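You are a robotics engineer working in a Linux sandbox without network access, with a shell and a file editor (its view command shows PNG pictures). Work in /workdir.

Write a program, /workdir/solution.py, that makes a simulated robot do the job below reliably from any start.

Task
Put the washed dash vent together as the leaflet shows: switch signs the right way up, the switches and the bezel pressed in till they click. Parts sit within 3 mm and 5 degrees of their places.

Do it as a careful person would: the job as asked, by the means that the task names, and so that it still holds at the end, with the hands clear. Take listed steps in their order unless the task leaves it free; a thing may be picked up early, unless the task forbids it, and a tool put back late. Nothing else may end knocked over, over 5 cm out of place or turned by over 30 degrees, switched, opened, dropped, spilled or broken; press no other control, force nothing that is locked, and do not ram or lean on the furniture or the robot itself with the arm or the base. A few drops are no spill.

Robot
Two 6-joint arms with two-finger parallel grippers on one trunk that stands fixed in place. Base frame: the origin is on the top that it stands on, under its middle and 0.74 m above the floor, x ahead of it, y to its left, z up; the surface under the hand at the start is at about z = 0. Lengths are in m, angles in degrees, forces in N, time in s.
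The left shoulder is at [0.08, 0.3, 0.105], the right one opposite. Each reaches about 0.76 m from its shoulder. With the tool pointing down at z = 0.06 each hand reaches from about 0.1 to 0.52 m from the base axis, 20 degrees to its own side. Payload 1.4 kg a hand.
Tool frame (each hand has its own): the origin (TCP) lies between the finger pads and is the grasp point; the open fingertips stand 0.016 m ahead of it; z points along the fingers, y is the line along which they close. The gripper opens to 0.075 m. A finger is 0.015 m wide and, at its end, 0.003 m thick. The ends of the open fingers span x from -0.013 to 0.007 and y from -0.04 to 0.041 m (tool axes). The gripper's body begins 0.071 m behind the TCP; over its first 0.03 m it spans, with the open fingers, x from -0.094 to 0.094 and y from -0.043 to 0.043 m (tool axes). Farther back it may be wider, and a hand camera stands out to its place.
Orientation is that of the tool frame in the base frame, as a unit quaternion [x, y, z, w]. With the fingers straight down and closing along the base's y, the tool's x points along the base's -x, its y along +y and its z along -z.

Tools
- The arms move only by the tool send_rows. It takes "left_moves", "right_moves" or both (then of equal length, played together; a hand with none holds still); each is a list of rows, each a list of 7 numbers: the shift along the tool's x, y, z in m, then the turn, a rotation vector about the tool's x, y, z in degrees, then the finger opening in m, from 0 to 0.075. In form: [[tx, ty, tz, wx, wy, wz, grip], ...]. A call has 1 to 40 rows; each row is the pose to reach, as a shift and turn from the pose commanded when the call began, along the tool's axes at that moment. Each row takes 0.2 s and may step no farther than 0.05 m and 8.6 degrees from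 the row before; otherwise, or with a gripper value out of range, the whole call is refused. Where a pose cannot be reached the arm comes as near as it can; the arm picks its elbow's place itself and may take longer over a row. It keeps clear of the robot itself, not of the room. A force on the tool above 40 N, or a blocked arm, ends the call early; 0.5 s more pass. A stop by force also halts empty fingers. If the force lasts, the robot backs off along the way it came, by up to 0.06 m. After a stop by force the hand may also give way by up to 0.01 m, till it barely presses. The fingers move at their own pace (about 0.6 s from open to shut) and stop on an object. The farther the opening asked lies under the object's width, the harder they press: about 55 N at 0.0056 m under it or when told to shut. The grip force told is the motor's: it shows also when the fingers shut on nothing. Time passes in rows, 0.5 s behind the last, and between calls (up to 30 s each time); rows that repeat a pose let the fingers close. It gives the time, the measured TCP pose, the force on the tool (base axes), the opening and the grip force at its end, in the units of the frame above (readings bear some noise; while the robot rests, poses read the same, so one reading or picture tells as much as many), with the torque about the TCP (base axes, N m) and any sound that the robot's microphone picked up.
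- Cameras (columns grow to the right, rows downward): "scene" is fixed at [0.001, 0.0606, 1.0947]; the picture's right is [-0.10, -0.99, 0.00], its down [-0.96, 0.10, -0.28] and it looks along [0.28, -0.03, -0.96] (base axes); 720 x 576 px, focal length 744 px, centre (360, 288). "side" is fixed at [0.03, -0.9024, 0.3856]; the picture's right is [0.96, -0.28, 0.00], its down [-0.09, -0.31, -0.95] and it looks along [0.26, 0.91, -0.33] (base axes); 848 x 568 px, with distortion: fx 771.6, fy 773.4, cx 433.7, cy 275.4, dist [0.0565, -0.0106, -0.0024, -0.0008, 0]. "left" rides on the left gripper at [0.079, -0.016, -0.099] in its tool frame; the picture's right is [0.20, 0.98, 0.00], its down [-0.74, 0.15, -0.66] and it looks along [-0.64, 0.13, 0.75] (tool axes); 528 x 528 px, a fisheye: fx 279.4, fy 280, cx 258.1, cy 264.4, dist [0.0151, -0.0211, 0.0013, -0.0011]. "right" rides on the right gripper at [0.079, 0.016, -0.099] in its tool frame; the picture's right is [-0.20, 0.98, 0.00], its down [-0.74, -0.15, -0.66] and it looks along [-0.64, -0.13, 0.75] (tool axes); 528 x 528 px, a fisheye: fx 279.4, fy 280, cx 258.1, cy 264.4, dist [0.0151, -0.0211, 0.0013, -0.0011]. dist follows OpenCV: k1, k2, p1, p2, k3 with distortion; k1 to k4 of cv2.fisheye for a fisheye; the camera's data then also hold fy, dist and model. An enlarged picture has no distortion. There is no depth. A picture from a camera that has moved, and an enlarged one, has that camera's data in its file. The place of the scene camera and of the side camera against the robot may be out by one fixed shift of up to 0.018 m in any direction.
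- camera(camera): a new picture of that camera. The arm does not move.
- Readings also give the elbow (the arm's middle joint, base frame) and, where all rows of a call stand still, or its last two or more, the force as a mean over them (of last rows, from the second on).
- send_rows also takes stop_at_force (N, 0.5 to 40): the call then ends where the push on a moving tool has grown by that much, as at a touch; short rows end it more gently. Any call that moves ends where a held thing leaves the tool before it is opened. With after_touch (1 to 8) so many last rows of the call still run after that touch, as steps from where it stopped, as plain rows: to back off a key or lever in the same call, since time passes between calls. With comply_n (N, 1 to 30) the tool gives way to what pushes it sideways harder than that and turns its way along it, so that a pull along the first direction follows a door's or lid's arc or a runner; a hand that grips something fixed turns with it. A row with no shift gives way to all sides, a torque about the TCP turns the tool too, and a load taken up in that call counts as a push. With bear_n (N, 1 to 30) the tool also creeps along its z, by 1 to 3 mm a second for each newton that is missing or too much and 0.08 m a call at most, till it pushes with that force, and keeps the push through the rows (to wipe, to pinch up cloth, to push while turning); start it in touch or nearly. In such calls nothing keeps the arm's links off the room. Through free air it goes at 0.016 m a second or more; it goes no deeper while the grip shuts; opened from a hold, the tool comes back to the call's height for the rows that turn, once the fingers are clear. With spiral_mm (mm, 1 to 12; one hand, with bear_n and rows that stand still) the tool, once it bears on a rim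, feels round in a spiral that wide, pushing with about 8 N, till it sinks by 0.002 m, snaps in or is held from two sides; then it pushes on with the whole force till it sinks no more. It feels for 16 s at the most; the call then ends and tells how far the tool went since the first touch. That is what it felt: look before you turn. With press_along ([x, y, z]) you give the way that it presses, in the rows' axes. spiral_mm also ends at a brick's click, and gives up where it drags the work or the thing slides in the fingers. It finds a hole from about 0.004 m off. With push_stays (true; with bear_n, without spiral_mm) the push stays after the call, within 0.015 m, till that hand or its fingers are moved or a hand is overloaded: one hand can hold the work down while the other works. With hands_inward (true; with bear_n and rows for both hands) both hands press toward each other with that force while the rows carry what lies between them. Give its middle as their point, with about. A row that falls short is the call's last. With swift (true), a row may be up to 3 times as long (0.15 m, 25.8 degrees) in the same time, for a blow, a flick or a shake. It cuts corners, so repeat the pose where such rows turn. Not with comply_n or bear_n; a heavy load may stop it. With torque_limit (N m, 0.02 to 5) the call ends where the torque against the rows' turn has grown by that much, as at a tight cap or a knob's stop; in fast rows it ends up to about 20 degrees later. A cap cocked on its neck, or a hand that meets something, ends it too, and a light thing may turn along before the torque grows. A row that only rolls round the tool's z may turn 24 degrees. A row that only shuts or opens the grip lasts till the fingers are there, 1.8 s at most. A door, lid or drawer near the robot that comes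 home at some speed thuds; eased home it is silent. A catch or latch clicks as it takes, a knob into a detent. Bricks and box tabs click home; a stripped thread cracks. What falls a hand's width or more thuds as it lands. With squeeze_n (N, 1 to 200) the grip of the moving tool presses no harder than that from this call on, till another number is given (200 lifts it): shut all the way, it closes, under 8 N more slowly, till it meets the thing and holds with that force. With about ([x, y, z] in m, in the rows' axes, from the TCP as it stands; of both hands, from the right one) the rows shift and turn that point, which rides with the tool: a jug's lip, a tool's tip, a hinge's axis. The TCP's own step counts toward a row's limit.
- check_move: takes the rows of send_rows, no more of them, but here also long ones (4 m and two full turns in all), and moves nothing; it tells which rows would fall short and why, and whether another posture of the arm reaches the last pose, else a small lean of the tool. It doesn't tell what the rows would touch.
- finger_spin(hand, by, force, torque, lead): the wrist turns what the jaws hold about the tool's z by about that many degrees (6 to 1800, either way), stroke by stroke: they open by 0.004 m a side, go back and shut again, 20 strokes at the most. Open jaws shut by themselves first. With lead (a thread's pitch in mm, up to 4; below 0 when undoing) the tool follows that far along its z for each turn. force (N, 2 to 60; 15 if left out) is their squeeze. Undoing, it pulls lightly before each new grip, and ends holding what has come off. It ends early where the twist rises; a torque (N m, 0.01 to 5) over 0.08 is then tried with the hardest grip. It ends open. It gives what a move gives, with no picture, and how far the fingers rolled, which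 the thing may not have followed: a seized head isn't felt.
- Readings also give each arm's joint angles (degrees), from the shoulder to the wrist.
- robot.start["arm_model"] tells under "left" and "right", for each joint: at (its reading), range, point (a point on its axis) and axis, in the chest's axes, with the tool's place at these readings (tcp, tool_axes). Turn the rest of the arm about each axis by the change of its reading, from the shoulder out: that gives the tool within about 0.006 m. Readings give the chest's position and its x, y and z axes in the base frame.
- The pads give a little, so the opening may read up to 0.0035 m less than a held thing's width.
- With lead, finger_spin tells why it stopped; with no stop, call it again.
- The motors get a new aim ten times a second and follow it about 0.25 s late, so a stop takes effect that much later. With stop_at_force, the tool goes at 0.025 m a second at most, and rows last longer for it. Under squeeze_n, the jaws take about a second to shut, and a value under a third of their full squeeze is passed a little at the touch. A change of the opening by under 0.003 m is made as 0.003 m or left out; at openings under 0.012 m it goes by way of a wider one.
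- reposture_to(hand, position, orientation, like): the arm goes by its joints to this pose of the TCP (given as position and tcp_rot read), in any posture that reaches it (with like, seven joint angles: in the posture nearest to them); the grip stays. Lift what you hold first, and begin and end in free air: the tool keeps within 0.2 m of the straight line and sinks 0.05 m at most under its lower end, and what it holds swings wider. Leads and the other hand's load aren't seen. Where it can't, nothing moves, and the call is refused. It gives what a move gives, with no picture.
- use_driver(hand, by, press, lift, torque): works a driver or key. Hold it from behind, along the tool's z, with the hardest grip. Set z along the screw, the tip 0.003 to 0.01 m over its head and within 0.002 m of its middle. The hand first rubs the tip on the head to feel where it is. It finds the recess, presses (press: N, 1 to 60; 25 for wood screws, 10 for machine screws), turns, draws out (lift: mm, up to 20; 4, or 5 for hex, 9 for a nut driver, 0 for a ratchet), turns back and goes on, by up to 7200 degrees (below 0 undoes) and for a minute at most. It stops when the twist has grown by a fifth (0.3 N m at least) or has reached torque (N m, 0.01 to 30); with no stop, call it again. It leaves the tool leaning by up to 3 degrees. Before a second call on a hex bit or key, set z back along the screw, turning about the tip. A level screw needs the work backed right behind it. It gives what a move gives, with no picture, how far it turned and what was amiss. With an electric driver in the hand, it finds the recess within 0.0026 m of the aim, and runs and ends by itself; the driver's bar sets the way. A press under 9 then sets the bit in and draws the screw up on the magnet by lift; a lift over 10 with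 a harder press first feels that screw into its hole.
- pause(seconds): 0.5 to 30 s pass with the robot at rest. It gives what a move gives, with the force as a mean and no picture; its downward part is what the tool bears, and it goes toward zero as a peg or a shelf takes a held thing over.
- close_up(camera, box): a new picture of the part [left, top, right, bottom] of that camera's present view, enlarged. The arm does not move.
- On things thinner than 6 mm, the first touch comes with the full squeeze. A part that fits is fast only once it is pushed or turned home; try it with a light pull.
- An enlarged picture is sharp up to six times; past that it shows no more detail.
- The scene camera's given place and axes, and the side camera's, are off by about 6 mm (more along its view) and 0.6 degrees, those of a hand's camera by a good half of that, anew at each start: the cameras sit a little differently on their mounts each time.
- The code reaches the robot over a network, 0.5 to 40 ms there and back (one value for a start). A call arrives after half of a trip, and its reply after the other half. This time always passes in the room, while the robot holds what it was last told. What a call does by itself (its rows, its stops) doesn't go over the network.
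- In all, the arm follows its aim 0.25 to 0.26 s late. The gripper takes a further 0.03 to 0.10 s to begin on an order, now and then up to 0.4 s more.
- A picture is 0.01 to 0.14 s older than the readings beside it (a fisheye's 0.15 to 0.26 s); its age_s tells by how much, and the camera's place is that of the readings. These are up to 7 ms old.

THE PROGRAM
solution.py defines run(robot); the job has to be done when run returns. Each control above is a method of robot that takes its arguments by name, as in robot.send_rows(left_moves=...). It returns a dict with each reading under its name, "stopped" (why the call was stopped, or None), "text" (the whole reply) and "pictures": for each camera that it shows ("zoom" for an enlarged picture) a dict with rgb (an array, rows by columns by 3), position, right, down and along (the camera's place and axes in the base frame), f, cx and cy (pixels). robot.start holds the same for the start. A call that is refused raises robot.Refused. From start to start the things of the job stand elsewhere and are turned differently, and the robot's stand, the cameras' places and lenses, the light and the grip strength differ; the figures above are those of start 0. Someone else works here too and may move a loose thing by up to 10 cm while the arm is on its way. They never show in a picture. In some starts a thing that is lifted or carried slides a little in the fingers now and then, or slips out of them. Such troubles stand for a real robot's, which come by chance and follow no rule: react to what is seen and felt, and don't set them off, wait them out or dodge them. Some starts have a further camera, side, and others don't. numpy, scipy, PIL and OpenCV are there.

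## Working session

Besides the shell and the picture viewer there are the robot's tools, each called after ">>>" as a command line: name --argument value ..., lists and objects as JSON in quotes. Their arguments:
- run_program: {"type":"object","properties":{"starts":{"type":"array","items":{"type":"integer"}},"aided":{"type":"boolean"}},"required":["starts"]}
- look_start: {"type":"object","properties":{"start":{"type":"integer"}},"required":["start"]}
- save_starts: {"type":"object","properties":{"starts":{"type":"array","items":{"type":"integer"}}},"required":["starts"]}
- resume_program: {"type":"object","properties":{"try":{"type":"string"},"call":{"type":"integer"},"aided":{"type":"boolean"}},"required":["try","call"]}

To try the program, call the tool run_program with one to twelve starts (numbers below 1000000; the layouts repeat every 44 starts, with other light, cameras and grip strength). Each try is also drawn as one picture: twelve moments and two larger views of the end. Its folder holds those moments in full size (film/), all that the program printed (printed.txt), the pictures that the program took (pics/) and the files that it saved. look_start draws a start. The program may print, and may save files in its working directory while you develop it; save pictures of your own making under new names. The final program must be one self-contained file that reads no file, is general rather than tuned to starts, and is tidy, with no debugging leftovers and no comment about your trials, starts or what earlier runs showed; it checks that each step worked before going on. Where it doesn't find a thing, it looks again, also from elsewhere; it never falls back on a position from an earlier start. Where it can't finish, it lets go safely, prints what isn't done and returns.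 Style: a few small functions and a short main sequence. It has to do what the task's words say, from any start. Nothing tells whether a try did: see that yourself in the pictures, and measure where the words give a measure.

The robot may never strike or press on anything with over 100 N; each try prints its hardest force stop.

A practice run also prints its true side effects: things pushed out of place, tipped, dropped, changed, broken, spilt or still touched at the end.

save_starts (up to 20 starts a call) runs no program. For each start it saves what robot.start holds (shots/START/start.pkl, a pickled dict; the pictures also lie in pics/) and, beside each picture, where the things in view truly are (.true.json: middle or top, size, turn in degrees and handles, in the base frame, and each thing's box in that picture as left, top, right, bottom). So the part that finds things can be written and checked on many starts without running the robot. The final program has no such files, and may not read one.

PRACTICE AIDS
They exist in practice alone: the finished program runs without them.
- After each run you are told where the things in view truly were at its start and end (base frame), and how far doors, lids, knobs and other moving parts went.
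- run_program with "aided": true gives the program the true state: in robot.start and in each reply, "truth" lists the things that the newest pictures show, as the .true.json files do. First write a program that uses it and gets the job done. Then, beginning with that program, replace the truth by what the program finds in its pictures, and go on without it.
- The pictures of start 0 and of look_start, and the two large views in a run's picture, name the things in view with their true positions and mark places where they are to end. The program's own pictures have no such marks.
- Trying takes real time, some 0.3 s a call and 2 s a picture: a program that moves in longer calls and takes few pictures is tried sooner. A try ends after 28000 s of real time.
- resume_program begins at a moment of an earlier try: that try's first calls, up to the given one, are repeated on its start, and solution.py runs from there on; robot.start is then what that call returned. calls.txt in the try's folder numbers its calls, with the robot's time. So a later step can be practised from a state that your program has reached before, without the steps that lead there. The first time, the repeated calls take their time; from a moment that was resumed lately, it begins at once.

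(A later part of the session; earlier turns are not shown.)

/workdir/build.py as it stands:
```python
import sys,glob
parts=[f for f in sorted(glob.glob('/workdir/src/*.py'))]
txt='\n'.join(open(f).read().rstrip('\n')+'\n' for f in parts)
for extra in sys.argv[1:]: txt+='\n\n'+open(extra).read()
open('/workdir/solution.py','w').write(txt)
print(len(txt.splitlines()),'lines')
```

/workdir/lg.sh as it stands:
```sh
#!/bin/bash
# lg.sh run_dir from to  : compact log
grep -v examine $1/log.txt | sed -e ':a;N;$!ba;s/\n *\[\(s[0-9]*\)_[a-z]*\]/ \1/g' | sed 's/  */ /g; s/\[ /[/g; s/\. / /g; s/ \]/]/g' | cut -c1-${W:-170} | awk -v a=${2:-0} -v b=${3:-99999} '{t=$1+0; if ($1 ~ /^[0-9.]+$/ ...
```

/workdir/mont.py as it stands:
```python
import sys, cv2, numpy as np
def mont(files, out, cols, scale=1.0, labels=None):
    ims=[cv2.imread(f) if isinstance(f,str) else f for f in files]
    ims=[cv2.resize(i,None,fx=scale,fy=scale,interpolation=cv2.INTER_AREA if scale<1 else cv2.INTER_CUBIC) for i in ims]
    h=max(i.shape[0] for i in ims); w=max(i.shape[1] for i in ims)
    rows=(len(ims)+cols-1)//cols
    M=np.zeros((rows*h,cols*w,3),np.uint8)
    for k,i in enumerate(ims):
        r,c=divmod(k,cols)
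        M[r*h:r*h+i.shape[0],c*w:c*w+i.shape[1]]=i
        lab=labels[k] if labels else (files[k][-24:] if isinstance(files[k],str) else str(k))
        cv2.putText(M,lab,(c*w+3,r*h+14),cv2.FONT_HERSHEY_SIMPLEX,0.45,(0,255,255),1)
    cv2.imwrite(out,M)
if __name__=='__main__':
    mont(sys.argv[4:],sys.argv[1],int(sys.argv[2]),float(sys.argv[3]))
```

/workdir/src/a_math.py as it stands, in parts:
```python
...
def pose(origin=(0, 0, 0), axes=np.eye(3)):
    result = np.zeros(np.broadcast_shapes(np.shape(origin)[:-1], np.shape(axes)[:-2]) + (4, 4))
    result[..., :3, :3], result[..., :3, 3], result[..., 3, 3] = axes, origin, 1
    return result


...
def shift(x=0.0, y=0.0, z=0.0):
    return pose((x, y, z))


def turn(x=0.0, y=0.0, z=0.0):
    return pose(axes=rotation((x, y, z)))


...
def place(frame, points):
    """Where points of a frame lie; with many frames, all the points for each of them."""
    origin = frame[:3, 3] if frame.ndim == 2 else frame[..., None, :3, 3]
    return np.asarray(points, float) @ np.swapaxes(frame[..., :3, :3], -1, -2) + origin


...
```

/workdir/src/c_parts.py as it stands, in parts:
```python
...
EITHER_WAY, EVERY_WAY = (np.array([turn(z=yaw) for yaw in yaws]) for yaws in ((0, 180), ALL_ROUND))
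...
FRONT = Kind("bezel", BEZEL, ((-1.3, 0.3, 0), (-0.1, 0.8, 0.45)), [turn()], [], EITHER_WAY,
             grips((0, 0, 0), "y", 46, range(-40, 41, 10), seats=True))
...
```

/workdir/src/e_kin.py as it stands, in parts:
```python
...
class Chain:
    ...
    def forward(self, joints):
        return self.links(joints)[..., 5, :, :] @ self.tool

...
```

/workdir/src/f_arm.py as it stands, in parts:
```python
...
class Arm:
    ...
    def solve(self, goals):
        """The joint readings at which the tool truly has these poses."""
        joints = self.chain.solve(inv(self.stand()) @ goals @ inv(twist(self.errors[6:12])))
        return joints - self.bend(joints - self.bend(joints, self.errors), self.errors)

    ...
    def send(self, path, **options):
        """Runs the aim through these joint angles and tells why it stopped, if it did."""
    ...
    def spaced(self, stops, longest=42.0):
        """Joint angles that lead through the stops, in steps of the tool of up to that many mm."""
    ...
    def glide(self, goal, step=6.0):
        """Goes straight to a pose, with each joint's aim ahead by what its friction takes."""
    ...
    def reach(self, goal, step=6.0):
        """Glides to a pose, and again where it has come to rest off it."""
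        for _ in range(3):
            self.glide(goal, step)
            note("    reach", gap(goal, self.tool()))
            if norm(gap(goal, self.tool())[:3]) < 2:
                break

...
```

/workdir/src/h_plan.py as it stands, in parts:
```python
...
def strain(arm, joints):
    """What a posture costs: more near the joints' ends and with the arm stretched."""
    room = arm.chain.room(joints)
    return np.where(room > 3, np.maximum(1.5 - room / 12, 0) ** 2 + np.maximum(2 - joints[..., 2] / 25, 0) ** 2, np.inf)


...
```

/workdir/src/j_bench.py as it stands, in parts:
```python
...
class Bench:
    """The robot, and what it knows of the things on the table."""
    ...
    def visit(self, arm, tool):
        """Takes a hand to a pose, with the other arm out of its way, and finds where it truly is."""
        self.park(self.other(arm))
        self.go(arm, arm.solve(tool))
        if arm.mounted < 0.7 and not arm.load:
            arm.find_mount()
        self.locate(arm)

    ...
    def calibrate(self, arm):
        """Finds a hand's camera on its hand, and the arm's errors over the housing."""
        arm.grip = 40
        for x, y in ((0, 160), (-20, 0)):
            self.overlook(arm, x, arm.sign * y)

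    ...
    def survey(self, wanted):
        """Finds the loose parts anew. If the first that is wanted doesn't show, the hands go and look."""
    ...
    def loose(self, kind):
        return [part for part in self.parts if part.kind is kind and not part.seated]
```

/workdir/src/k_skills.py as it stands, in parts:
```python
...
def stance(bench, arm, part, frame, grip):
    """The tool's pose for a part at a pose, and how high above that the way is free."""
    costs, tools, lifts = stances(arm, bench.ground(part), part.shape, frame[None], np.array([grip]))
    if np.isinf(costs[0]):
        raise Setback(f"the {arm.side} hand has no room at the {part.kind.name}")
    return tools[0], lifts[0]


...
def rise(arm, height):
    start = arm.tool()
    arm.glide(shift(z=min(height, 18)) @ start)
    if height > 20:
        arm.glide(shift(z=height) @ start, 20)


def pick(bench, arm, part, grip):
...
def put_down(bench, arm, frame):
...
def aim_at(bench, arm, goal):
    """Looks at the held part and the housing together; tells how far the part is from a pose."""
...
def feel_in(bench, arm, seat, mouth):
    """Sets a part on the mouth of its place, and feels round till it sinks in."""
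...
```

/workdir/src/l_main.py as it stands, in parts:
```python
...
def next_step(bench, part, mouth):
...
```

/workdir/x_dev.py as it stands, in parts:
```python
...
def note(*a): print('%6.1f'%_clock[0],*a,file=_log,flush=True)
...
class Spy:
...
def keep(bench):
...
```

View /workdir/start0/pics/000_scene.png

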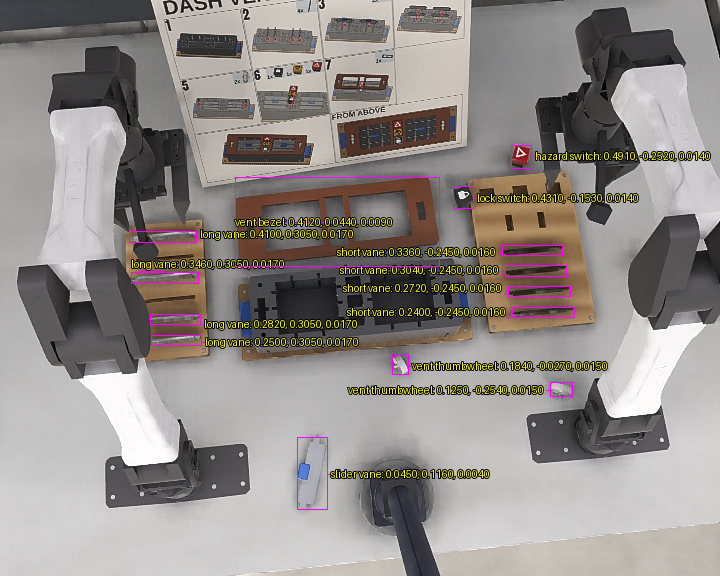

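```bash
cd /workdir && ls; ls runs | tail -30; ls runs/022_start1 | head -20; ls runs/022_start1/film; cat sn.py vl.py lib.py t22.py; df -h /workdir | tail -1
```

```text
base0.py
build.py
cal1.pkl
cal2.pkl
dev.py
ed.py
lg.sh
lib.py
mont.py
ov.pkl
par_fix.pkl
pics
plan_all.txt
runs
shots
sn.py
solution.py
src
src_old1
src_old2
start0
sw.pkl
t1.py
t10.py
t11.py
t12.py
t13.py
t14.py
t15.py
t16.py
t17.py
t18.py
t2.py
t20.py
t21.py
t22.py
t23.py
t24.py
t25.py
t26.py
t27.py
t28.py
t29.py
t3.py
t30.py
t31.py
t4.py
t5.py
t6.py
t7.py
t8.py
t9.py
v
vl.py
x_cal.py
x_common.py
x_dev.py
x_fr.py
x_g.py
x_r1.py
x_r2.py
x_s.py
x_sv.py
x_turn.py
x_v1.py
x_v2.py
x_v3.py
015_start14
015_start16
015_start19
015_start2
015_start20
015_start21
015_start30
015_start31
015_start8
016_start0
016_start12
016_start31
016_start8
017_start12
017_start31
017_start8
018_start1
018_start12
019_start1
019_start12
019_start14
019_start2
019_start6
020_start2
021_start1
022_start1
022_start14
022_start2
022_start6
023_start1
calls.txt
film
film.png
log.txt
pics
printed.txt
s001_sight.jpg
s001_sight.pkl
s002_sight.jpg
s002_sight.pkl
s003_hold.jpg
s003_hold.pkl
s004_hold.jpg
s004_hold.pkl
s005_aim.jpg
s006_hold.jpg
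s006_hold.pkl
s007_aim.jpg
s008_hold.jpg
s008_hold.pkl
00_0s.png
01_42s.png
02_93s.png
03_132s.png
04_185s.png
05_296s.png
06_419s.png
07_650s.png
08_729s.png
09_853s.png
10_1052s.png
11_1202s.png
import sys,glob
from mont import mont
d=sys.argv[1]; fs=[glob.glob('%s/s%03d_*.jpg'%(d,int(k)))[0] for k in sys.argv[2:]]
mont(fs,'v/a.png',min(4,len(fs)),0.85 if len(fs)>3 else 1,[f.split('/')[-1] for f in fs])
from lib import *
def load(f):
    d=pickle.load(open(f,'rb')); p=Picture.__new__(Picture); p.rgb=cv2.imdecode(d['png'],1); p.blocked=cv2.imdecode(d['blocked'],0)
    p.focal,p.centre,p.fisheye=d['focal'],d['centre'],d['fisheye']; p.size=np.array(p.rgb.shape[1::-1]); p.tones=cv2.GaussianBlur(p.rgb.astype(np.float32)+25,(0,0),0.7)
    d['pic']=p; d['items']=[(globals()[s],F) for s,F in d['items']]; d['others']=[(globals()[s],F) for s,F in d['others']]
    if 'kind' in d: d['kind']=[k for k in KINDS if k.name==d['kind']][0]
    return d
import glob, json, os, pickle, sys, time
for _f in sorted(glob.glob('/workdir/src/*.py')):
    exec(compile(open(_f).read(), _f, 'exec'))
from mont import mont
np.set_printoptions(precision=2, suppress=True, linewidth=170)
def loadpic(path):
    c=json.load(open(path.replace('.png','.json')))
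    c['rgb']=cv2.imread(path)[:,:,::-1].copy(); return Picture(c)
def draw(pic, items, others=(), scale=1, gain=1.0, crop=None):
    im=cv2.resize(np.clip(pic.rgb[:,:,::-1]*float(gain),0,255).astype(np.uint8),None,fx=scale,fy=scale,interpolation=cv2.INTER_CUBIC)
    cols=[(0,255,0),(255,0,255),(0,255,255),(255,255,0),(0,0,255)]
    for k,(shape,frame) in enumerate(items):
        seen,px,n=pic.edges_of(shape,frame,others,most=3000)
        for u in (px+0.5)*scale-0.5:
            cv2.circle(im,(int(round(u[0]*16)),int(round(u[1]*16))),8,cols[k%5],-1,cv2.LINE_AA,4)
    if crop: im=im[int(crop[1]*scale):int(crop[3]*scale),int(crop[0]*scale):int(crop[2]*scale)]
    return im
def calib(make, par, free, views, spread=(30,30,30,5,5,5), rounds=3, verbose=True):
    """views: list of [picture, frame, others]; make(par)->Shape. Optimises poses and the free parameters."""
    from scipy.spatial import cKDTree
    par=dict(par)
    for rd in range(rounds):
        shape=make(par); shapes=[make({**par,k:par[k]+0.05}) for k in free]
        H=np.eye(len(free))*1e-2; b=np.zeros(len(free)); sup=[]
        for v in views:
            pic,frame,others=v
            f=fit_edges(pic,shape,frame,np.diag(np.square(spread)*1.),others,(4,2,2)); v[1]=frame=f.frame; sup.append(f.support)
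            seen,px,n=pic.edges_of(shape,frame,others,most=3000)
            off,st=pic.crossings(px,n,4); w0=(2.0 if rd<rounds-2 else 1.0)
            vo=st*np.exp(-.5*(off/w0)**2); be=np.arange(len(vo)),vo.argmax(1); w=vo[be]; e=off[be]
            P=shape.points[seen]
            Jp=np.array([((pic.project(place(frame@twist(0.01*s),P))-px)*n).sum(1) for s in np.eye(6)]).T/0.01
            Jg=[]
            for s2 in shapes:
                feat=lambda s,i=slice(None): np.c_[s.points[i],3*np.abs(s.along[i]),3*(s.one[i]+s.two[i])]
                _,j=cKDTree(feat(s2)).query(feat(shape,seen))
                d=s2.points[j]-P; d-=(d*s2.along[j]).sum(1)[:,None]*s2.along[j]
                d[norm(d,axis=1)>0.2]=0
                Jg.append(((pic.project(place(frame,P+d))-px)*n).sum(1)/0.05)
            Jg=np.array(Jg).T
            A=Jp.T@(Jp*w[:,None])+np.diag(1/np.square(spread)); B=Jp.T@(Jg*w[:,None])
            H+=Jg.T@(Jg*w[:,None])-B.T@np.linalg.solve(A,B); b+=Jg.T@(w*e)-B.T@np.linalg.solve(A,Jp.T@(w*e))
        d=np.linalg.solve(H,b)
        for k,x in zip(free,d): par[k]+=x
    if verbose:
        print('support',np.round(sup,2)); print(', '.join('%s=%.2f(%.2f)'%(k,par[k],s) for k,s in zip(free,np.sqrt(np.diag(inv(H))))))
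    return par
def plot(series, w=420, h=260, title=''):
    """series: list of (x,y) arrays"""
    im=np.full((h,w,3),255,np.uint8); X=np.concatenate([np.ravel(s[0]) for s in series]); Y=np.concatenate([np.ravel(s[1]) for s in series])
    x0,x1,y0,y1=X.min(),X.max()+1e-9,Y.min(),Y.max()+1e-9; cols=[(200,0,0),(0,0,220),(0,150,0),(150,0,150),(0,150,200),(100,100,100)]
    f=lambda x,y:(int(35+(x-x0)/(x1-x0)*(w-45)),int(h-20-(y-y0)/(y1-y0)*(h-40)))
    for t in np.linspace(0,1,5):
        cv2.line(im,f(x0,y0+t*(y1-y0)),f(x1,y0+t*(y1-y0)),(220,220,220)); cv2.putText(im,'%.2f'%(y0+t*(y1-y0)),(0,f(x0,y0+t*(y1-y0))[1]),0,0.33,(0,0,0))
        cv2.line(im,f(x0+t*(x1-x0),y0),f(x0+t*(x1-x0),y1),(220,220,220)); cv2.putText(im,'%.2f'%(x0+t*(x1-x0)),(f(x0+t*(x1-x0),y0)[0]-20,h-5),0,0.33,(0,0,0))
    for k,(x,y) in enumerate(series):
        p=[f(a,b) for a,b in zip(x,y)]; cv2.polylines(im,[np.array(p)],False,cols[k%6],1,cv2.LINE_AA)
        for u in p: cv2.circle(im,u,2,cols[k%6],-1)
    cv2.putText(im,title,(60,12),0,0.4,(0,0,0)); return im
def truth(n):
    T={}
    for f in sorted(glob.glob(f'/workdir/shots/{n}/pics/*.true.json')):
        for t in json.load(open(f))['things']: T[(t['name'],tuple(t.get('centre',())))]=t
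    return list(T.values())
def workframe(n):
    T=truth(n); sv=[t['centre'] for t in T if t['name']=='short vane']; lv=[t['centre'] for t in T if t['name']=='long vane']
    if sv: c=np.array(sv[0])*1000; y=c[1]+275; xs=[c[0]-d for d in (-30,2,34,66)]
    else: c=np.array(lv[0])*1000; y=c[1]-275; xs=[c[0]-d for d in (-20,12,76,140)]
    x=[x for x in xs if abs((x-20+25)%50-25)<1.5 and 200<x<330][0]
    return shift(x,y,0)
def rect(pic,F,a,b,res=0.2,gain=1.5,grid=10):
    """picture on the plane z=0 of frame F (in camera frame); a,b ranges along x,y"""
    A,B=np.meshgrid(np.arange(*a,res),np.arange(*b,res)); u=pic.project(place(F,np.dstack([A,B,0*A]))).astype(np.float32)
    im=np.clip(cv2.remap(pic.rgb[:,:,::-1].copy(),u[...,0],u[...,1],cv2.INTER_CUBIC)*gain,0,255).astype(np.uint8); o=im.copy()
    for t in range(-400,400,grid):
        k=int(round((t-a[0])/res))
        if 0<=k<im.shape[1]: o[:,k]=(0,0,255) if t==0 else (255,150,0); cv2.putText(im,str(t),(k-12,28),0,.35,(0,160,0))
        k=int(round((t-b[0])/res))
        if 0<=k<im.shape[0]: o[k]=(0,0,255) if t==0 else (255,150,0); cv2.putText(im,str(t),(0,k),0,.35,(0,160,0))
    return cv2.addWeighted(im,0.7,o,0.3,0)
def find_work(pic):
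    guesses=[inv(pic.pose)@shift(x,y,0) for x in (220,300) for y in range(-200,201,80)]
    return search_edges(pic,FIXTURES,guesses,0.065*pic.focal[0],spread(100,100,15,1,1,3),scale=2,tries=6)
def loose(n): return [t for t in truth(n) if 'centre' in t and t['name'] not in('short vane','long vane','vent bezel')]
def note(*a): pass
NAMED={'short vane':SHORT,'long vane':LONG,'slider vane':SLIDER,'vent thumbwheel':THUMBWHEEL,'hazard switch':HAZARD_SWITCH,'demister switch':DEMISTER_SWITCH,'lock switch':LOCK_SWITCH,'vent bezel':FRONT}
class Fake:
    def __init__(s,n): s.start=pickle.load(open(f'/workdir/shots/{n}/start.pkl','rb'))

def heading(frame): return np.degrees(np.arctan2(frame[1, 0], frame[0, 0]))
from lib import *
import lib
def true_parts(n):
    W=workframe(n); out=[]
    for t in truth(n):
        if 'centre' not in t or t['name'] not in NAMED: continue
        k=NAMED[t['name']]; c=place(inv(W),np.array(t['centre'])*1000); tilt=t['tilt']
        yaw=t['yaw']+(90 if 'switch' in k.name or k is FRONT else 0)
        if k is THUMBWHEEL and tilt not in(62,): tilt=0
        T=turn(z=yaw)@turn(x=tilt if tilt<90 or k is not SLIDER else 83); cs=k.shape.corners; mid=(cs.max(0)+cs.min(0))/2
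        F=shift(*c)@T@shift(*-mid); low=place(F,cs)[:,2].min()
        if low<1.5: F=shift(z=-low)@F
        out.append(Part(k,F))
    return out
def leaflet(n):
    p=Picture(Fake(n).start['pictures']['scene']); F=find_work(p).frame
    f=search_edges(p,LEAFLET,[F@shift(260,y,2)@turn(z=a)@turn(y=-60) for y in (-30,90) for a in range(-16,17,4)],60,spread(50,80,50,10,5,10),scale=2,tries=6)
    P=inv(F)@f.frame; return shift(*P[:2,3])@turn(z=heading(P))
def seats(k):
    if k is SHORT: return [shift(0,y,80) for y in (86,48,-48,-86)]
    if k is SLIDER: return [shift(0,y,80)@turn(z=90) for y in (67,-67)]
    if k is LONG: return [shift(x,y,80)@turn(z=90) for y in (67,-67) for x in (23,-23)]
    if k is THUMBWHEEL: return [shift(0,y,66) for y in (131,-131)]
    if k is FRONT: return [shift(z=76)]
    return [shift({HAZARD_SWITCH:27,DEMISTER_SWITCH:0,LOCK_SWITCH:-27}[k],0,84)]
if __name__=='__main__':
  for n in map(int,sys.argv[1:]):
    r=Fake(n); arms=[Arm(r,s) for s in ('left','right')]; W=workframe(n)
    for a in arms: a.base=inv(W); a.joints=PARKED.copy(); a.aim=PARKED.copy()
    parts=true_parts(n); fixed=[(SURROUNDS,np.eye(4)),(TRUNK,inv(W)),(LEAFLET_STAND,leaflet(n))]
    out='%2d '%n; t0=time.time()
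    for k in (SHORT,SLIDER,LONG,THUMBWHEEL,HAZARD_SWITCH,DEMISTER_SWITCH,LOCK_SWITCH,FRONT):
        for part,seat in zip([p for p in parts if p.kind is k],seats(k)):
            g=Ground(fixed+[(p.shape,p.frame) for p in parts if p is not part]); s=k.name[:2]+':'; holder=None
            try:
                for it in range(6):
                    if holder is None: starts=efforts(arms,g,k.shape,part.frame[None],k.grips)[:,0]
                    st=plan(arms,g,part,k.grips,starts,seat@k.twins)
                    if holder is None:
                        c,T,l=stances(st.arm,g,k.shape,part.frame[None],np.array([st.grip])); s+='%s%.0f'%(st.arm.side[0].upper(),c[0])
                        st.arm.grip=st.arm.opening=st.grip['width']+12
                        q=st.arm.solve(shift(z=l[0])@T[0]); route(st.arm,arms[1-arms.index(st.arm)],Ground(fixed+[(p.shape,p.frame) for p in parts]),q)
                    if st.action=='seat': s+='>%.0f'%stances(st.arm,g,k.shape,st.frame[None],np.array([st.grip]))[0][0]; break
                    if st.action=='table': s+='t'; part.frame=st.frame; holder=None
                    else:
                        s+='h'; holder=1-arms.index(st.arm); starts=np.full((2,len(k.grips)),np.inf); starts[holder,[i for i,x in enumerate(k.grips) if x==st.next_grip][0]]=0
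            except Setback as e: s+='!!'+str(e)[:22]
            part.frame=shift(z=-37 if k is SHORT else -12 if 'vane' in k.name else -4)@seat; out+=s+' '
    print(out,'%.0fs'%(time.time()-t0),flush=True)
/dev/vda        252G  4.6G   77G   6% /
```

```bash
cd /workdir && ls runs/019_start14 | grep -v '^s0' ; tail -30 runs/019_start14/log.txt | cut -c1-220; tail -5 runs/019_start14/calls.txt; grep -n state runs/022_start1/log.txt; ./lg.sh runs/022_start1 1090 1300 | grep -v -e reach -e press | head -50
```

```text
calls.txt
film
film.png
log.txt
pics
printed.txt
solution.py
         [s032_aim]
 136.3   hold 0.83 0.74 110 [ 0.5  0.   0.3  0.1  0.7 -0.3] op 3.1 TRUE [ 0. 88. 76.] err [ 1.  -1.4 -0.1] tilt 2/1 yaw -1
         [s033_hold]
 136.3   aim 0.59 298 learnt [ 0.3  0.1  0.4  0.   0.1 -0. ] off [ 0.5  0.5  6.2  0.8 -0.9 -0.3]
         [s034_aim]
 137.6     reach [-2.  -0.3 -2.  -0.4 -0.2  0.4]
 138.6     reach [-0.6 -0.3  0.2  0.1  0.1  0.1]
 141.7   hold 0.82 0.68 110 [ 0.2  0.1  0.1 -0.1  0.  -0.4] op 3.1 TRUE [-1. 87. 90.] err [ 1.9 -1.2 -1. ] tilt 0/0 yaw 0
         [s035_hold]
 141.7   aim 0.64 298 learnt [-0.3 -0.1 -0.  -0.  -0.   0. ] off [ 1.1 -0.3 19.8  0.1 -0.7  0.1]
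         [s036_aim]
 143.6   hold 0.82 0.76 111 [ 0.5  0.1  0.4  0.1  0.9 -0.3] op 3.1 TRUE [ 0. 88. 76.] err [ 1.2 -0.8 -0.7] tilt 1/0 yaw -1
         [s037_hold]
 143.6   aim 0.57 302 learnt [ 0.4 -0.1  0.5  0.1  0.1  0. ] off [ 0.9  1.   5.4  0.3  0.3 -0.3]
         [s038_aim]
Traceback (most recent call last):
  File "solution.py", line 1619, in run
    install(b,b.loose(kind)[0],seat); note('real %.0f'%(time.time()-_t0))
    ~~~~~~~^^^^^^^^^^^^^^^^^^^^^^^^^
  File "solution.py", line 1556, in install
    return fit_in(bench, step.arm, shift(z=-part.kind.travel) @ step.frame, step.frame)
  File "solution.py", line 1513, in fit_in
    (drop_in if part.kind.name.endswith("vane") else feel_in)(bench, arm, seat, mouth)
    ~~~~~~~~~~~~~~~~~~~~~~~~~~~~~~~~~~~~~~~~~~~~~~~~~~~~~~~~~^^^^^^^^^^^^^^^^^^^^^^^^^
  File "solution.py", line 1475, in drop_in
    offer(bench, arm, mouth, 20)
    ~~~~~^^^^^^^^^^^^^^^^^^^^^^^
  File "solution.py", line 1453, in offer
    raise Setback(f"the {arm.load.kind.name} doesn't go in")
<run_path>.Setback: the short vane doesn't go in
100 138.6 s send_rows
101 141.7 s send_rows
102 141.7 s close_up
103 143.6 s send_rows
104 143.6 s close_up
85:  92.5 state 64
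125: 128.1 state 96
169: 165.7 state 131
208: 202.0 state 163
269: 281.4 state 215
330: 358.5 state 267
368: 404.3 state 300
410: 437.6 state 334
450: 469.9 state 367
487: 501.1 state 397
596: 636.5 state 473
676: 740.8 state 530
754: 834.5 state 596
813: 897.0 state 645
872: 952.6 state 687
889: 977.1 state 706
906: 998.7 state 725
924:1020.0 state 744
972:1084.5 state 781
988:1106.8 state 800
1005:1133.0 state 820
1019:1155.1 state 837
1035:1177.5 state 856
1054:1202.2 state 877
1104.6 poke 40 118 False
1106.8 state 800
1111.9 locate left 0.80 0.78 480 [1.3 -0.1 0.1 0 0 0.1]
1130.8 poke -40 -118 False
1133.0 state 820
1137.8 locate left 0.83 0.82 500 [0.1 -0 0.1 -0 0 -0]
1152.9 poke -40 118 False
1155.1 state 837
1157.5 locate left 0.82 0.77 453 [0.5 -0 0.1 -0.1 0.1 -0.3]
1175.3 poke 40 -118 False
1177.5 state 856
1180.5 locate left 0.84 0.81 500 [-0.1 0.2 -0.3 -0 0.1 0.3]
1200.0 poke 45 0 False
1202.2 done 15 real 1168
1202.2 state 877
```

View /workdir/runs/022_start1/film/11_1202s.png

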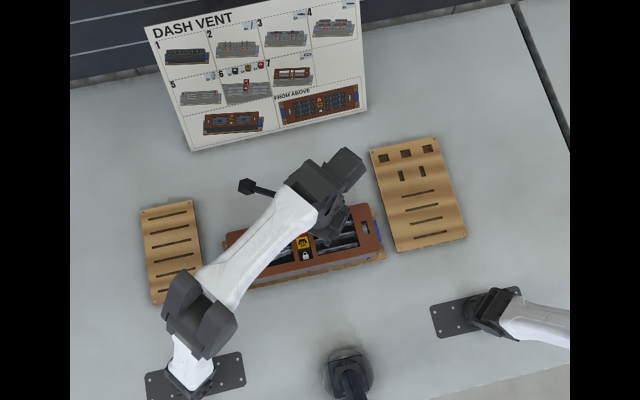

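```bash
cd /workdir && cat > x_r3.py <<'EOF'
def poke(b,robot,arm,x,y,z):
    arm.grip=0
    tools = np.array([shift(x, y, z) @ yaw @ turn(y=180 - tilt) @ shift(z=-16) for yaw in EVERY_WAY for tilt in (0, 15)])
    tool = tools[(strain(arm, arm.solve(tools)) + 20 * tools[:, 2, 2] + abs(arm.solve(tools)[:, 5]) / 300).argmin()]
    b.visit(arm, shift(z=30) @ tool); arm.reach(shift(z=5) @ tool); arm.glide(tool)
    start, down = arm.aim, np.array((0,0,-1))
    for depth in range(0, 120, 10):
        st=arm.send([arm.chain.solve(pose(down * depth) @ arm.chain.forward(start))] * 3); r=arm.reply
        t=robot.camera(camera='scene')['truth']
        note('poke',x,y,depth,arm.force,place(arm.tool(),(0,0,16)),[(x['foot_top_z'],x['tilt']) for x in t if 'bezel' in x['name']],r.get('heard'),st)
        if st or arm.force[2]>36 or r.get('heard'): break
    arm.send(arm.spaced([arm.aim, start, start], 20)); rise(arm,30)
def run(robot):
    robot=Spy(robot); b=Bench(robot)
    for a in b.arms: b.calibrate(a)
    b.survey([FRONT]); part=b.loose(FRONT)[0]; seat=shift(z=75.5)
    for _ in range(8):
        step = next_step(b, part, shift(z=part.kind.travel) @ seat); arm=step.arm
        if step.arm.load is not part: pick(b, step.arm, part, step.grip)
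        elif step.action == "table": put_down(b, step.arm, step.frame)
        else: break
    mouth=step.frame; seat=shift(z=-part.kind.travel) @ mouth
    lift = stance(b, arm, part, mouth, arm.hold)[1]
    b.visit(arm, shift(z=lift) @ mouth @ arm.hold["pose"]); aim_at(b, arm, mouth); feel_in(b,arm,seat,mouth); rise(arm,35)
    part.frame=seat; keep(b)
    import random
    for x,y in ((0,18),(36,131),(-36,-131),(-36,131),(36,-131)): poke(b,robot,arm,x,y,75.5); keep(b)
EOF
python3 build.py x_dev.py x_r3.py
```

```text
1711 lines
```

>>> run_program --starts '[14,2,6]' --aided true

```text
start 14: the program ran to its end; ended at 185 s after 173 calls; force stops 4, the hardest at 43 N; side effects: none; picture: runs/024_start14/film.png
truly, at the start (base frame, m): short vane middle [0.24, -0.345, 0.016], turned -90.0 degrees; short vane middle [0.272, -0.345, 0.016], turned -90.0 degrees; short vane middle [0.304, -0.345, 0.016], turned -90.0 degrees; short vane middle [0.336, -0.345, 0.016], turned -90.0 degrees; long vane middle [0.25, 0.205, 0.017], turned -90.0 degrees; long vane middle [0.282, 0.205, 0.017], turned -90.0 degrees; long vane middle [0.346, 0.205, 0.017], turned -90.0 degrees; long vane middle [0.41, 0.205, 0.017], turned -90.0 degrees; slider vane middle [0.49, 0.221, 0.004], turned -83.0 degrees; slider vane middle [0.147, 0.141, 0.004], turned -67.0 degrees; vent thumbwheel middle [0.196, -0.156, 0.015], turned 138.0 degrees; vent thumbwheel middle [0.32, -0.462, 0.015], turned -41.0 degrees; hazard switch middle [0.435, -0.345, 0.016], turned -90.0 degrees; demister switch middle [0.547, -0.401, 0.014], turned -164.0 degrees; lock switch middle [0.489, -0.293, 0.011], turned -110.0 degrees; vent bezel middle [0.425, -0.052,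 0.009], turned 94.0 degrees
truly, at the end (base frame, m): short vane middle [0.24, -0.345, 0.016], turned -90.0 degrees; short vane middle [0.272, -0.345, 0.016], turned -90.0 degrees; short vane middle [0.304, -0.345, 0.016], turned -90.0 degrees; short vane middle [0.336, -0.345, 0.016], turned -90.0 degrees; long vane middle [0.25, 0.205, 0.017], turned -90.0 degrees; long vane middle [0.282, 0.205, 0.017], turned -90.0 degrees; long vane middle [0.346, 0.205, 0.017], turned -90.0 degrees; long vane middle [0.41, 0.205, 0.017], turned -90.0 degrees; slider vane middle [0.49, 0.221, 0.004], turned -83.0 degrees; slider vane middle [0.147, 0.141, 0.004], turned -67.0 degrees; vent thumbwheel middle [0.196, -0.156, 0.015], turned 138.0 degrees; vent thumbwheel middle [0.32, -0.462, 0.015], turned -41.0 degrees; hazard switch middle [0.435, -0.345, 0.016], turned -90.0 degrees; demister switch middle [0.547, -0.401, 0.014], turned -164.0 degrees; lock switch middle [0.489, -0.293, 0.011], turned -110.0 degrees; vent bezel middle [0.27, -0.07, 0.066], turned 90.0 degrees

start 2: the program crashed; ended at 123 s after 115 calls; force stops 1, the hardest at 42 N; side effects: none; picture: runs/024_start2/film.png
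truly, at the start (base frame, m): short vane middle [0.19, -0.395, 0.016], turned -90.0 degrees; short vane middle [0.222, -0.395, 0.016], turned -90.0 degrees; short vane middle [0.254, -0.395, 0.016], turned -90.0 degrees; short vane middle [0.286, -0.395, 0.016], turned -90.0 degrees; long vane middle [0.2, 0.155, 0.017], turned -90.0 degrees; long vane middle [0.232, 0.155, 0.017], turned -90.0 degrees; long vane middle [0.296, 0.155, 0.017], turned -90.0 degrees; long vane middle [0.36, 0.155, 0.017], turned -90.0 degrees; slider vane middle [0.447, 0.211, 0.004], turned -20.0 degrees; slider vane middle [0.416, 0.101, 0.004], turned 49.0 degrees; vent thumbwheel middle [0.441, -0.308, 0.015], turned -135.0 degrees; vent thumbwheel middle [0.483, -0.192, 0.015], turned -2.0 degrees; hazard switch middle [0.385, -0.395, 0.016], turned -90.0 degrees; demister switch middle [0.549, -0.448, 0.014], turned -73.0 degrees; lock switch middle [0.547, -0.358, 0.014], turned 25.0 degrees; vent bezel middle [0.37, -0.12, 0.009], turned -90.0 degrees
truly, at the end (base frame, m): short vane middle [0.19, -0.395, 0.016], turned -90.0 degrees; short vane middle [0.222, -0.395, 0.016], turned -90.0 degrees; short vane middle [0.254, -0.395, 0.016], turned -90.0 degrees; short vane middle [0.286, -0.395, 0.016], turned -90.0 degrees; long vane middle [0.2, 0.155, 0.017], turned -90.0 degrees; long vane middle [0.232, 0.155, 0.017], turned -90.0 degrees; long vane middle [0.296, 0.155, 0.017], turned -90.0 degrees; long vane middle [0.36, 0.155, 0.017], turned -90.0 degrees; slider vane middle [0.447, 0.211, 0.004], turned -20.0 degrees; slider vane middle [0.416, 0.101, 0.004], turned 49.0 degrees; vent thumbwheel middle [0.441, -0.308, 0.015], turned -135.0 degrees; vent thumbwheel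 middle [0.483, -0.192, 0.015], turned -2.0 degrees; hazard switch middle [0.385, -0.395, 0.016], turned -90.0 degrees; demister switch middle [0.549, -0.448, 0.014], turned -73.0 degrees; lock switch middle [0.547, -0.358, 0.014], turned 25.0 degrees; vent bezel middle [0.22, -0.12, 0.066], turned -90.0 degrees

start 6: the program crashed; ended at 46 s after 20 calls; force stops 0; side effects: none; picture: runs/024_start6/film.png
truly, at the start (base frame, m): short vane middle [0.24, -0.445, 0.016], turned -90.0 degrees; short vane middle [0.272, -0.445, 0.016], turned -90.0 degrees; short vane middle [0.304, -0.445, 0.016], turned -90.0 degrees; short vane middle [0.336, -0.445, 0.016], turned -90.0 degrees; long vane middle [0.25, 0.105, 0.017], turned -90.0 degrees; long vane middle [0.282, 0.105, 0.017], turned -90.0 degrees; long vane middle [0.346, 0.105, 0.017], turned -90.0 degrees; long vane middle [0.41, 0.105, 0.017], turned -90.0 degrees; slider vane middle [0.314, 0.105, 0.02], turned -90.0 degrees; slider vane middle [0.147, 0.024, 0.004], turned 116.0 degrees; vent thumbwheel middle [0.212, -0.556, 0.015], turned 164.0 degrees; vent thumbwheel middle [0.097, -0.461, 0.015], turned 128.0 degrees; hazard switch middle [0.554, -0.4, 0.014], turned 22.0 degrees; demister switch middle [0.517, -0.524, 0.014], turned 111.0 degrees; lock switch middle [0.55, -0.339, 0.014], turned -14.0 degrees; vent bezel middle [0.388, -0.138, 0.009], turned 85.0 degrees
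truly, at the end (base frame, m): short vane middle [0.24, -0.445, 0.016], turned -90.0 degrees; short vane middle [0.272, -0.445, 0.016], turned -90.0 degrees; short vane middle [0.304, -0.445, 0.016], turned -90.0 degrees; short vane middle [0.336, -0.445, 0.016], turned -90.0 degrees; long vane middle [0.25, 0.105, 0.017], turned -90.0 degrees; long vane middle [0.282, 0.105, 0.017], turned -90.0 degrees; long vane middle [0.346, 0.105, 0.017], turned -90.0 degrees; long vane middle [0.41, 0.105, 0.017], turned -90.0 degrees; slider vane middle [0.314, 0.105, 0.02], turned -90.0 degrees; slider vane middle [0.147, 0.024, 0.004], turned 116.0 degrees; vent thumbwheel middle [0.212, -0.556, 0.015], turned 164.0 degrees; vent thumbwheel middle [0.097, -0.461, 0.015], turned 128.0 degrees; hazard switch middle [0.554, -0.4, 0.014], turned 22.0 degrees; demister switch middle [0.517, -0.524, 0.014], turned 111.0 degrees; lock switch middle [0.55, -0.339, 0.014], turned -14.0 degrees; vent bezel middle [0.388, -0.138, 0.009], turned 85.0 degrees
```

```bash
cd /workdir && for s in 14 2; do ./lg.sh runs/024_start$s 40 | grep -v -e reach | cut -c1-190 | tail -62 | awk 'NR%1==0' | grep -v locate; done; tail -22 runs/024_start6/log.txt | cut -c1-200
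```

```text
 76.5 state 44
 85.8 poke 0 18 0 [0.8 1.2 1] [2.2 19.7 79.1] [([0.058, 0.075], 0)] None None
 87.0 poke 0 18 10 [3 3.6 7.2] [2 19.5 75.4] [([0.058, 0.075], 0)] None None
 88.1 poke 0 18 20 [3.1 3.5 11.9] [2 19.6 75.3] [([0.058, 0.075], 0)] None None
 89.3 poke 0 18 30 [2.1 2.7 16.9] [2 19.6 74.9] [([0.058, 0.075], 0)] None None
 90.5 poke 0 18 40 [0.7 1.2 20.6] [1.9 19.5 74.6] [([0.058, 0.075], 0)] None None
 91.6 CALL 61 {} None | right joints allow a turn about the tool's z of: [120.0, -120.0] / heard: snap
 91.6 poke 0 18 50 [0.3 1 25.2] [1.6 19 72.9] [([0.057, 0.074], 0)] snap None
 95.5 state 65
 103.1 poke 36 131 0 [2 3.5 1.2] [37.1 132.5 75.7] [([0.057, 0.074], 0)] None None
 104.3 poke 36 131 10 [2.5 4.2 5] [37.1 132.5 75.8] [([0.057, 0.074], 0)] None None
 105.4 poke 36 131 20 [1.6 3 8] [37.4 132.2 76.7] [([0.057, 0.074], 0)] None None
 106.6 poke 36 131 30 [0.9 1.9 11.3] [36.9 132.4 76.3] [([0.057, 0.074], 0)] None None
 107.8 poke 36 131 40 [-0.1 0.3 15] [36.7 132.6 75.6] [([0.057, 0.074], 0)] None None
 108.9 poke 36 131 50 [-0.8 -0.9 18.1] [36.7 132.5 75.2] [([0.057, 0.074], 0)] None None
 110.1 poke 36 131 60 [-2 -2.6 21.2] [37.5 132.2 74.8] [([0.057, 0.074], 0)] None None
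 111.3 poke 36 131 70 [-3.1 -4 24.3] [37.4 132.3 74.4] [([0.057, 0.074], 0)] None None
 112.4 poke 36 131 80 [-4.3 -5.7 27.2] [36.4 132.8 71.4] [([0.057, 0.074], 0)] None None
 113.6 poke 36 131 90 [-4.6 -6.6 30.4] [35.9 131.7 68.4] [([0.057, 0.074], 0)] None None
 114.8 poke 36 131 100 [-5.5 -7.3 34.2] [35.8 130.9 67.3] [([0.057, 0.074], 0)] None None
 115.7 CALL 94 {} stopped in row 3 (right hand): the force on the tool passed its limit at 42 N (the readings are from after the stop); the commanded pose is now the meas
 115.7 poke 36 131 110 [-6.8 -8.7 39.2] [35 133.3 75.4] [([0.057, 0.074], 0)] None stopped in row 3 (right hand): the force on the tool passed its limit at 42 N (the read
 119.6 state 98
 128.4 poke -36 -131 0 [2.8 2 4.1] [-35.7 -132.2 73.2] [([0.057, 0.074], 0)] None None
 129.6 poke -36 -131 10 [3.3 1.9 10.2] [-35.6 -131.7 73.7] [([0.057, 0.074], 0)] None None
 130.8 poke -36 -131 20 [2.6 1.9 18.5] [-35.3 -132 73.7] [([0.057, 0.074], 0)] None None
 131.9 poke -36 -131 30 [1.3 2.2 25.8] [-36.7 -132.7 72] [([0.057, 0.074], 0)] None None
 133.1 poke -36 -131 40 [2.3 1.8 33.3] [-37.1 -132.9 70.1] [([0.057, 0.074], 0)] None None
 134.0 CALL 115 {} stopped in row 2 (right hand): the force on the tool passed its limit at 43 N (the readings are from after the stop); the commanded pose is now the mea
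 134.0 poke -36 -131 50 [-1 -0.4 4.1] [-36.4 -132.3 73.4] [([0.057, 0.074], 0)] None stopped in row 2 (right hand): the force on the tool passed its limit at 43 N (the re
 137.4 state 119
 148.6 poke -36 131 0 [1.6 3.6 2.4] [-35.3 132.7 74.4] [([0.057, 0.074], 0)] None None
 149.7 poke -36 131 10 [1.2 3.8 6.5] [-34.9 132.8 74.7] [([0.057, 0.074], 0)] None None
 150.9 poke -36 131 20 [0.1 2.8 10.5] [-34.6 132.6 74.8] [([0.057, 0.074], 0)] None None
 152.1 poke -36 131 30 [-0.5 1.6 14] [-34.3 132.5 74.4] [([0.057, 0.074], 0)] None None
 153.2 poke -36 131 40 [-1.9 -0 17.7] [-34.3 132.6 74.2] [([0.057, 0.074], 0)] None None
 154.4 poke -36 131 50 [-2.6 -1.8 20.1] [-34.6 132.8 73.8] [([0.057, 0.074], 0)] None None
 155.5 poke -36 131 60 [-3.5 -2.9 24.5] [-35.5 133.3 73.4] [([0.057, 0.074], 0)] None None
 156.7 poke -36 131 70 [-4.6 -3.9 27.1] [-36 132.2 68.7] [([0.057, 0.074], 0)] None None
 157.9 poke -36 131 80 [-5.8 -5 31.1] [-36.7 131.8 67.1] [([0.057, 0.074], 0)] None None
 159.1 poke -36 131 90 [-6.6 -5.4 35.8] [-36.8 131.9 66.7] [([0.057, 0.074], 0)] None None
 159.9 CALL 146 {} stopped in row 2 (right hand): the force on the tool passed its limit at 43 N (the readings are from after the stop); the commanded pose is now the mea
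 159.9 poke -36 131 100 [-0.6 -1.8 5.6] [-34.5 131.7 74.4] [([0.057, 0.074], 0)] None stopped in row 2 (right hand): the force on the tool passed its limit at 43 N (the r
 163.6 state 150
 175.0 poke 36 -131 0 [3 1.8 4.6] [35.8 -131 72.9] [([0.057, 0.074], 0)] None None
 176.2 poke 36 -131 10 [4 2.3 11] [36 -130.8 73.4] [([0.057, 0.074], 0)] None None
 177.3 poke 36 -131 20 [3.5 2.2 16.7] [36.2 -131.1 73.7] [([0.057, 0.074], 0)] None None
 178.5 poke 36 -131 30 [2 1 22.1] [36.1 -131 73.3] [([0.057, 0.074], 0)] None None
 179.7 poke 36 -131 40 [1.4 1.1 27.9] [34.3 -131.3 71.7] [([0.057, 0.074], 0)] None None
 180.8 poke 36 -131 50 [1.4 1.1 33.5] [34.4 -131.4 69] [([0.057, 0.074], 0)] None None
 181.8 CALL 169 {} stopped in row 3 (right hand): the force on the tool passed its limit at 41 N (the readings are from after the stop); the commanded pose is now the mea
 181.8 poke 36 -131 60 [2.1 1.1 40.4] [35.3 -131.3 73.3] [([0.057, 0.074], 0)] None stopped in row 3 (right hand): the force on the tool passed its limit at 41 N (the rea
 185.3 state 173
 53.0 closed 45.1 of 46.0
 55.7 hold 0.86 0.82 500 [-0.7 0.1 0.3 0.1 -0.1 0.1] op 45.1 TRUE [150 1 57.] err [-0.3 -0.2 -0.6] tilt 1/0 yaw -90 s003
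 58.3 hold 0.84 0.84 500 [-0.6 0.2 0.2 0.1 0.1 0.1] op 45.1 TRUE [2 4 101.] err [0.1 0.1 0.5] tilt 1/0 yaw -90 s004
 58.3 aim 0.95 500 learnt [0.3 -0.1 0 -0 -0.1 -0] off [-1.8 -3.9 24.9 -0.5 -0.3 -0] s005
 62.8 hold 0.74 0.70 500 [1 0.1 -0 0 -1.1 0] op 45.1 TRUE [-1 1 83.] err [-0.8 -0.8 -0.1] tilt 0/0 yaw -90 s006
 62.8 aim 0.80 500 learnt [0.7 0.5 -0 -0.1 0.1 -0.1] off [2.7 -0.7 6.3 0.2 0.8 0.3] s007
 64.6 hold 0.86 0.82 500 [-0.6 0.1 0.2 0.1 0 0.1] op 45.1 TRUE [0 0 71.] err [0.5 -0.3 0.1] tilt 1/1 yaw -90 s008
 64.6 aim 0.56 500 learnt [-0.2 -0 0 0 -0 -0] off [-0.9 0.4 -5.4 -0 -1.2 -0.2] s009
 66.1 hold 0.87 0.83 500 [-0.6 0.1 0.2 0.1 -0 0.1] op 45.1 TRUE [0 0 67.] err [-0.1 -0 0.2] tilt 0/0 yaw -90 s010
 66.1 aim 0.69 410 learnt [-0.1 -0.3 0.5 0.1 0 0.1] off [-0.1 0.4 -0.3 -0 0 0] s011
 69.5 state 42
 76.0 poke 0 18 0 [-0.4 0.6 1.3] [0.2 17.8 76.3] [([0.058, 0.075], 0)] None None
 77.1 poke 0 18 10 [1.8 3.4 11] [-0 18.2 75.7] [([0.058, 0.075], 0)] None None
 78.3 poke 0 18 20 [1.4 2.6 16.9] [-0.2 18.3 75.3] [([0.058, 0.075], 0)] None None
 79.4 CALL 53 {} None | right joints allow a turn about the tool's z of: [120.0, -120.0] / heard: snap
 79.4 poke 0 18 30 [0.6 2.4 22.4] [0.1 18.4 74.1] [([0.057, 0.074], 0)] snap None
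 82.9 state 57
 90.3 poke 36 131 0 [0.3 0.4 1.3] [36 130.8 76.9] [([0.057, 0.074], 0)] None None
 91.5 poke 36 131 10 [2.7 3 8.5] [35.5 131.2 75.1] [([0.057, 0.074], 0)] None None
 92.6 poke 36 131 20 [3 1.7 12.5] [35.4 131.3 74.6] [([0.057, 0.074], 0)] None None
 93.7 poke 36 131 30 [2.3 0.2 16.3] [35.8 131.4 74.1] [([0.057, 0.074], 0)] None None
 94.9 poke 36 131 40 [2.2 -1.3 20.3] [35.5 131.6 73.7] [([0.057, 0.074], 0)] None None
 96.0 poke 36 131 50 [1.8 -2.6 23.9] [36 130.9 73.1] [([0.057, 0.074], 0)] None None
 97.1 poke 36 131 60 [1 -4.3 27.4] [35.1 129.8 71] [([0.057, 0.074], 0)] None None
 98.3 poke 36 131 70 [1.4 -5.3 30.7] [34.9 129.4 67.4] [([0.057, 0.074], 0)] None None
 99.4 poke 36 131 80 [1.5 -5.9 35.2] [34.7 129.6 67] [([0.057, 0.074], 0)] None None
 100.3 CALL 80 {} stopped in row 2 (right hand): the force on the tool passed its limit at 42 N (the readings are from after the stop); the commanded pose is now the meas
 100.3 poke 36 131 90 [0.1 -0.6 3.7] [31.7 131.1 74] [([0.057, 0.074], 0)] None stopped in row 2 (right hand): the force on the tool passed its limit at 42 N (the reading
 103.7 state 84
 112.5 poke -36 -131 0 [1.1 0.2 4.2] [-34.3 -131.6 73.3] [([0.057, 0.074], 0)] None None
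 113.7 poke -36 -131 10 [2.3 1.4 14.5] [-34 -131.9 73.5] [([0.057, 0.074], 0)] None None
 114.8 poke -36 -131 20 [1.7 1.7 24] [-34.3 -132 73] [([0.057, 0.074], 0)] None None
 115.5 poke -36 -131 30 [2.1 0.9 24.3] [-34.3 -132.2 72.9] [([0.057, 0.074], 0)] None None
 116.3 poke -36 -131 40 [1.3 1.4 23.7] [-34.3 -132.2 72.9] [([0.057, 0.074], 0)] None None
 117.0 poke -36 -131 50 [1.8 1.6 24.1] [-34.3 -132.2 72.9] [([0.057, 0.074], 0)] None None
 117.8 poke -36 -131 60 [2.1 -0.2 23.7] [-34.3 -132.2 72.9] [([0.057, 0.074], 0)] None None
 118.5 poke -36 -131 70 [2 1.8 23] [-34.3 -132.2 72.9] [([0.057, 0.074], 0)] None None
 119.2 poke -36 -131 80 [2.2 0.2 24.5] [-34.3 -132.2 72.9] [([0.057, 0.074], 0)] None None
 120.0 poke -36 -131 90 [2.1 1 24] [-34.3 -132.2 72.9] [([0.057, 0.074], 0)] None None
 120.7 poke -36 -131 100 [2.7 1.2 23.5] [-34.3 -132.1 72.9] [([0.057, 0.074], 0)] None None
 121.4 poke -36 -131 110 [1.7 1.1 23.7] [-34.3 -132.1 72.9] [([0.057, 0.074], 0)] None None
Traceback (most recent call last):
 File "solution.py", line 1711, in run
 for x,y in ((0,18),(36,131),(-36,-131),(-36,131),(36,-131)): poke(b,robot,arm,x,y,75.5); keep(b)
 ~~~~^^^^^^^^^^^^^^^^^^^^^^
 File "solution.py", line 1696, in poke
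 arm.send(arm.spaced([arm.aim, start, start], 20)); rise(arm,30)
 ~~~~^^^^^^^^
 File "solution.py", line 1370, in rise
 arm.glide(shift(z=min(height, 18)) @ start)
 ~~~~~~~~~^^^^^^^^^^^^^^^^^^^^^^^^^^^^^^^^^^
 File "solution.py", line 797, in glide
  11.2   locate left 0.85 0.84 500 [-0.4  3.  -0.1 -0.4  0.   0.2]
Traceback (most recent call last):
  File "solution.py", line 1702, in run
    step = next_step(b, part, shift(z=part.kind.travel) @ seat); arm=step.arm
  File "solution.py", line 1562, in next_step
    return plan(bench.arms, ground, part, grips, starts, mouth @ part.kind.twins)
  File "solution.py", line 1031, in plan
    raise Setback(f"no grip gets the {part.kind.name} to its place")
<run_path>.Setback: no grip gets the bezel to its place
```

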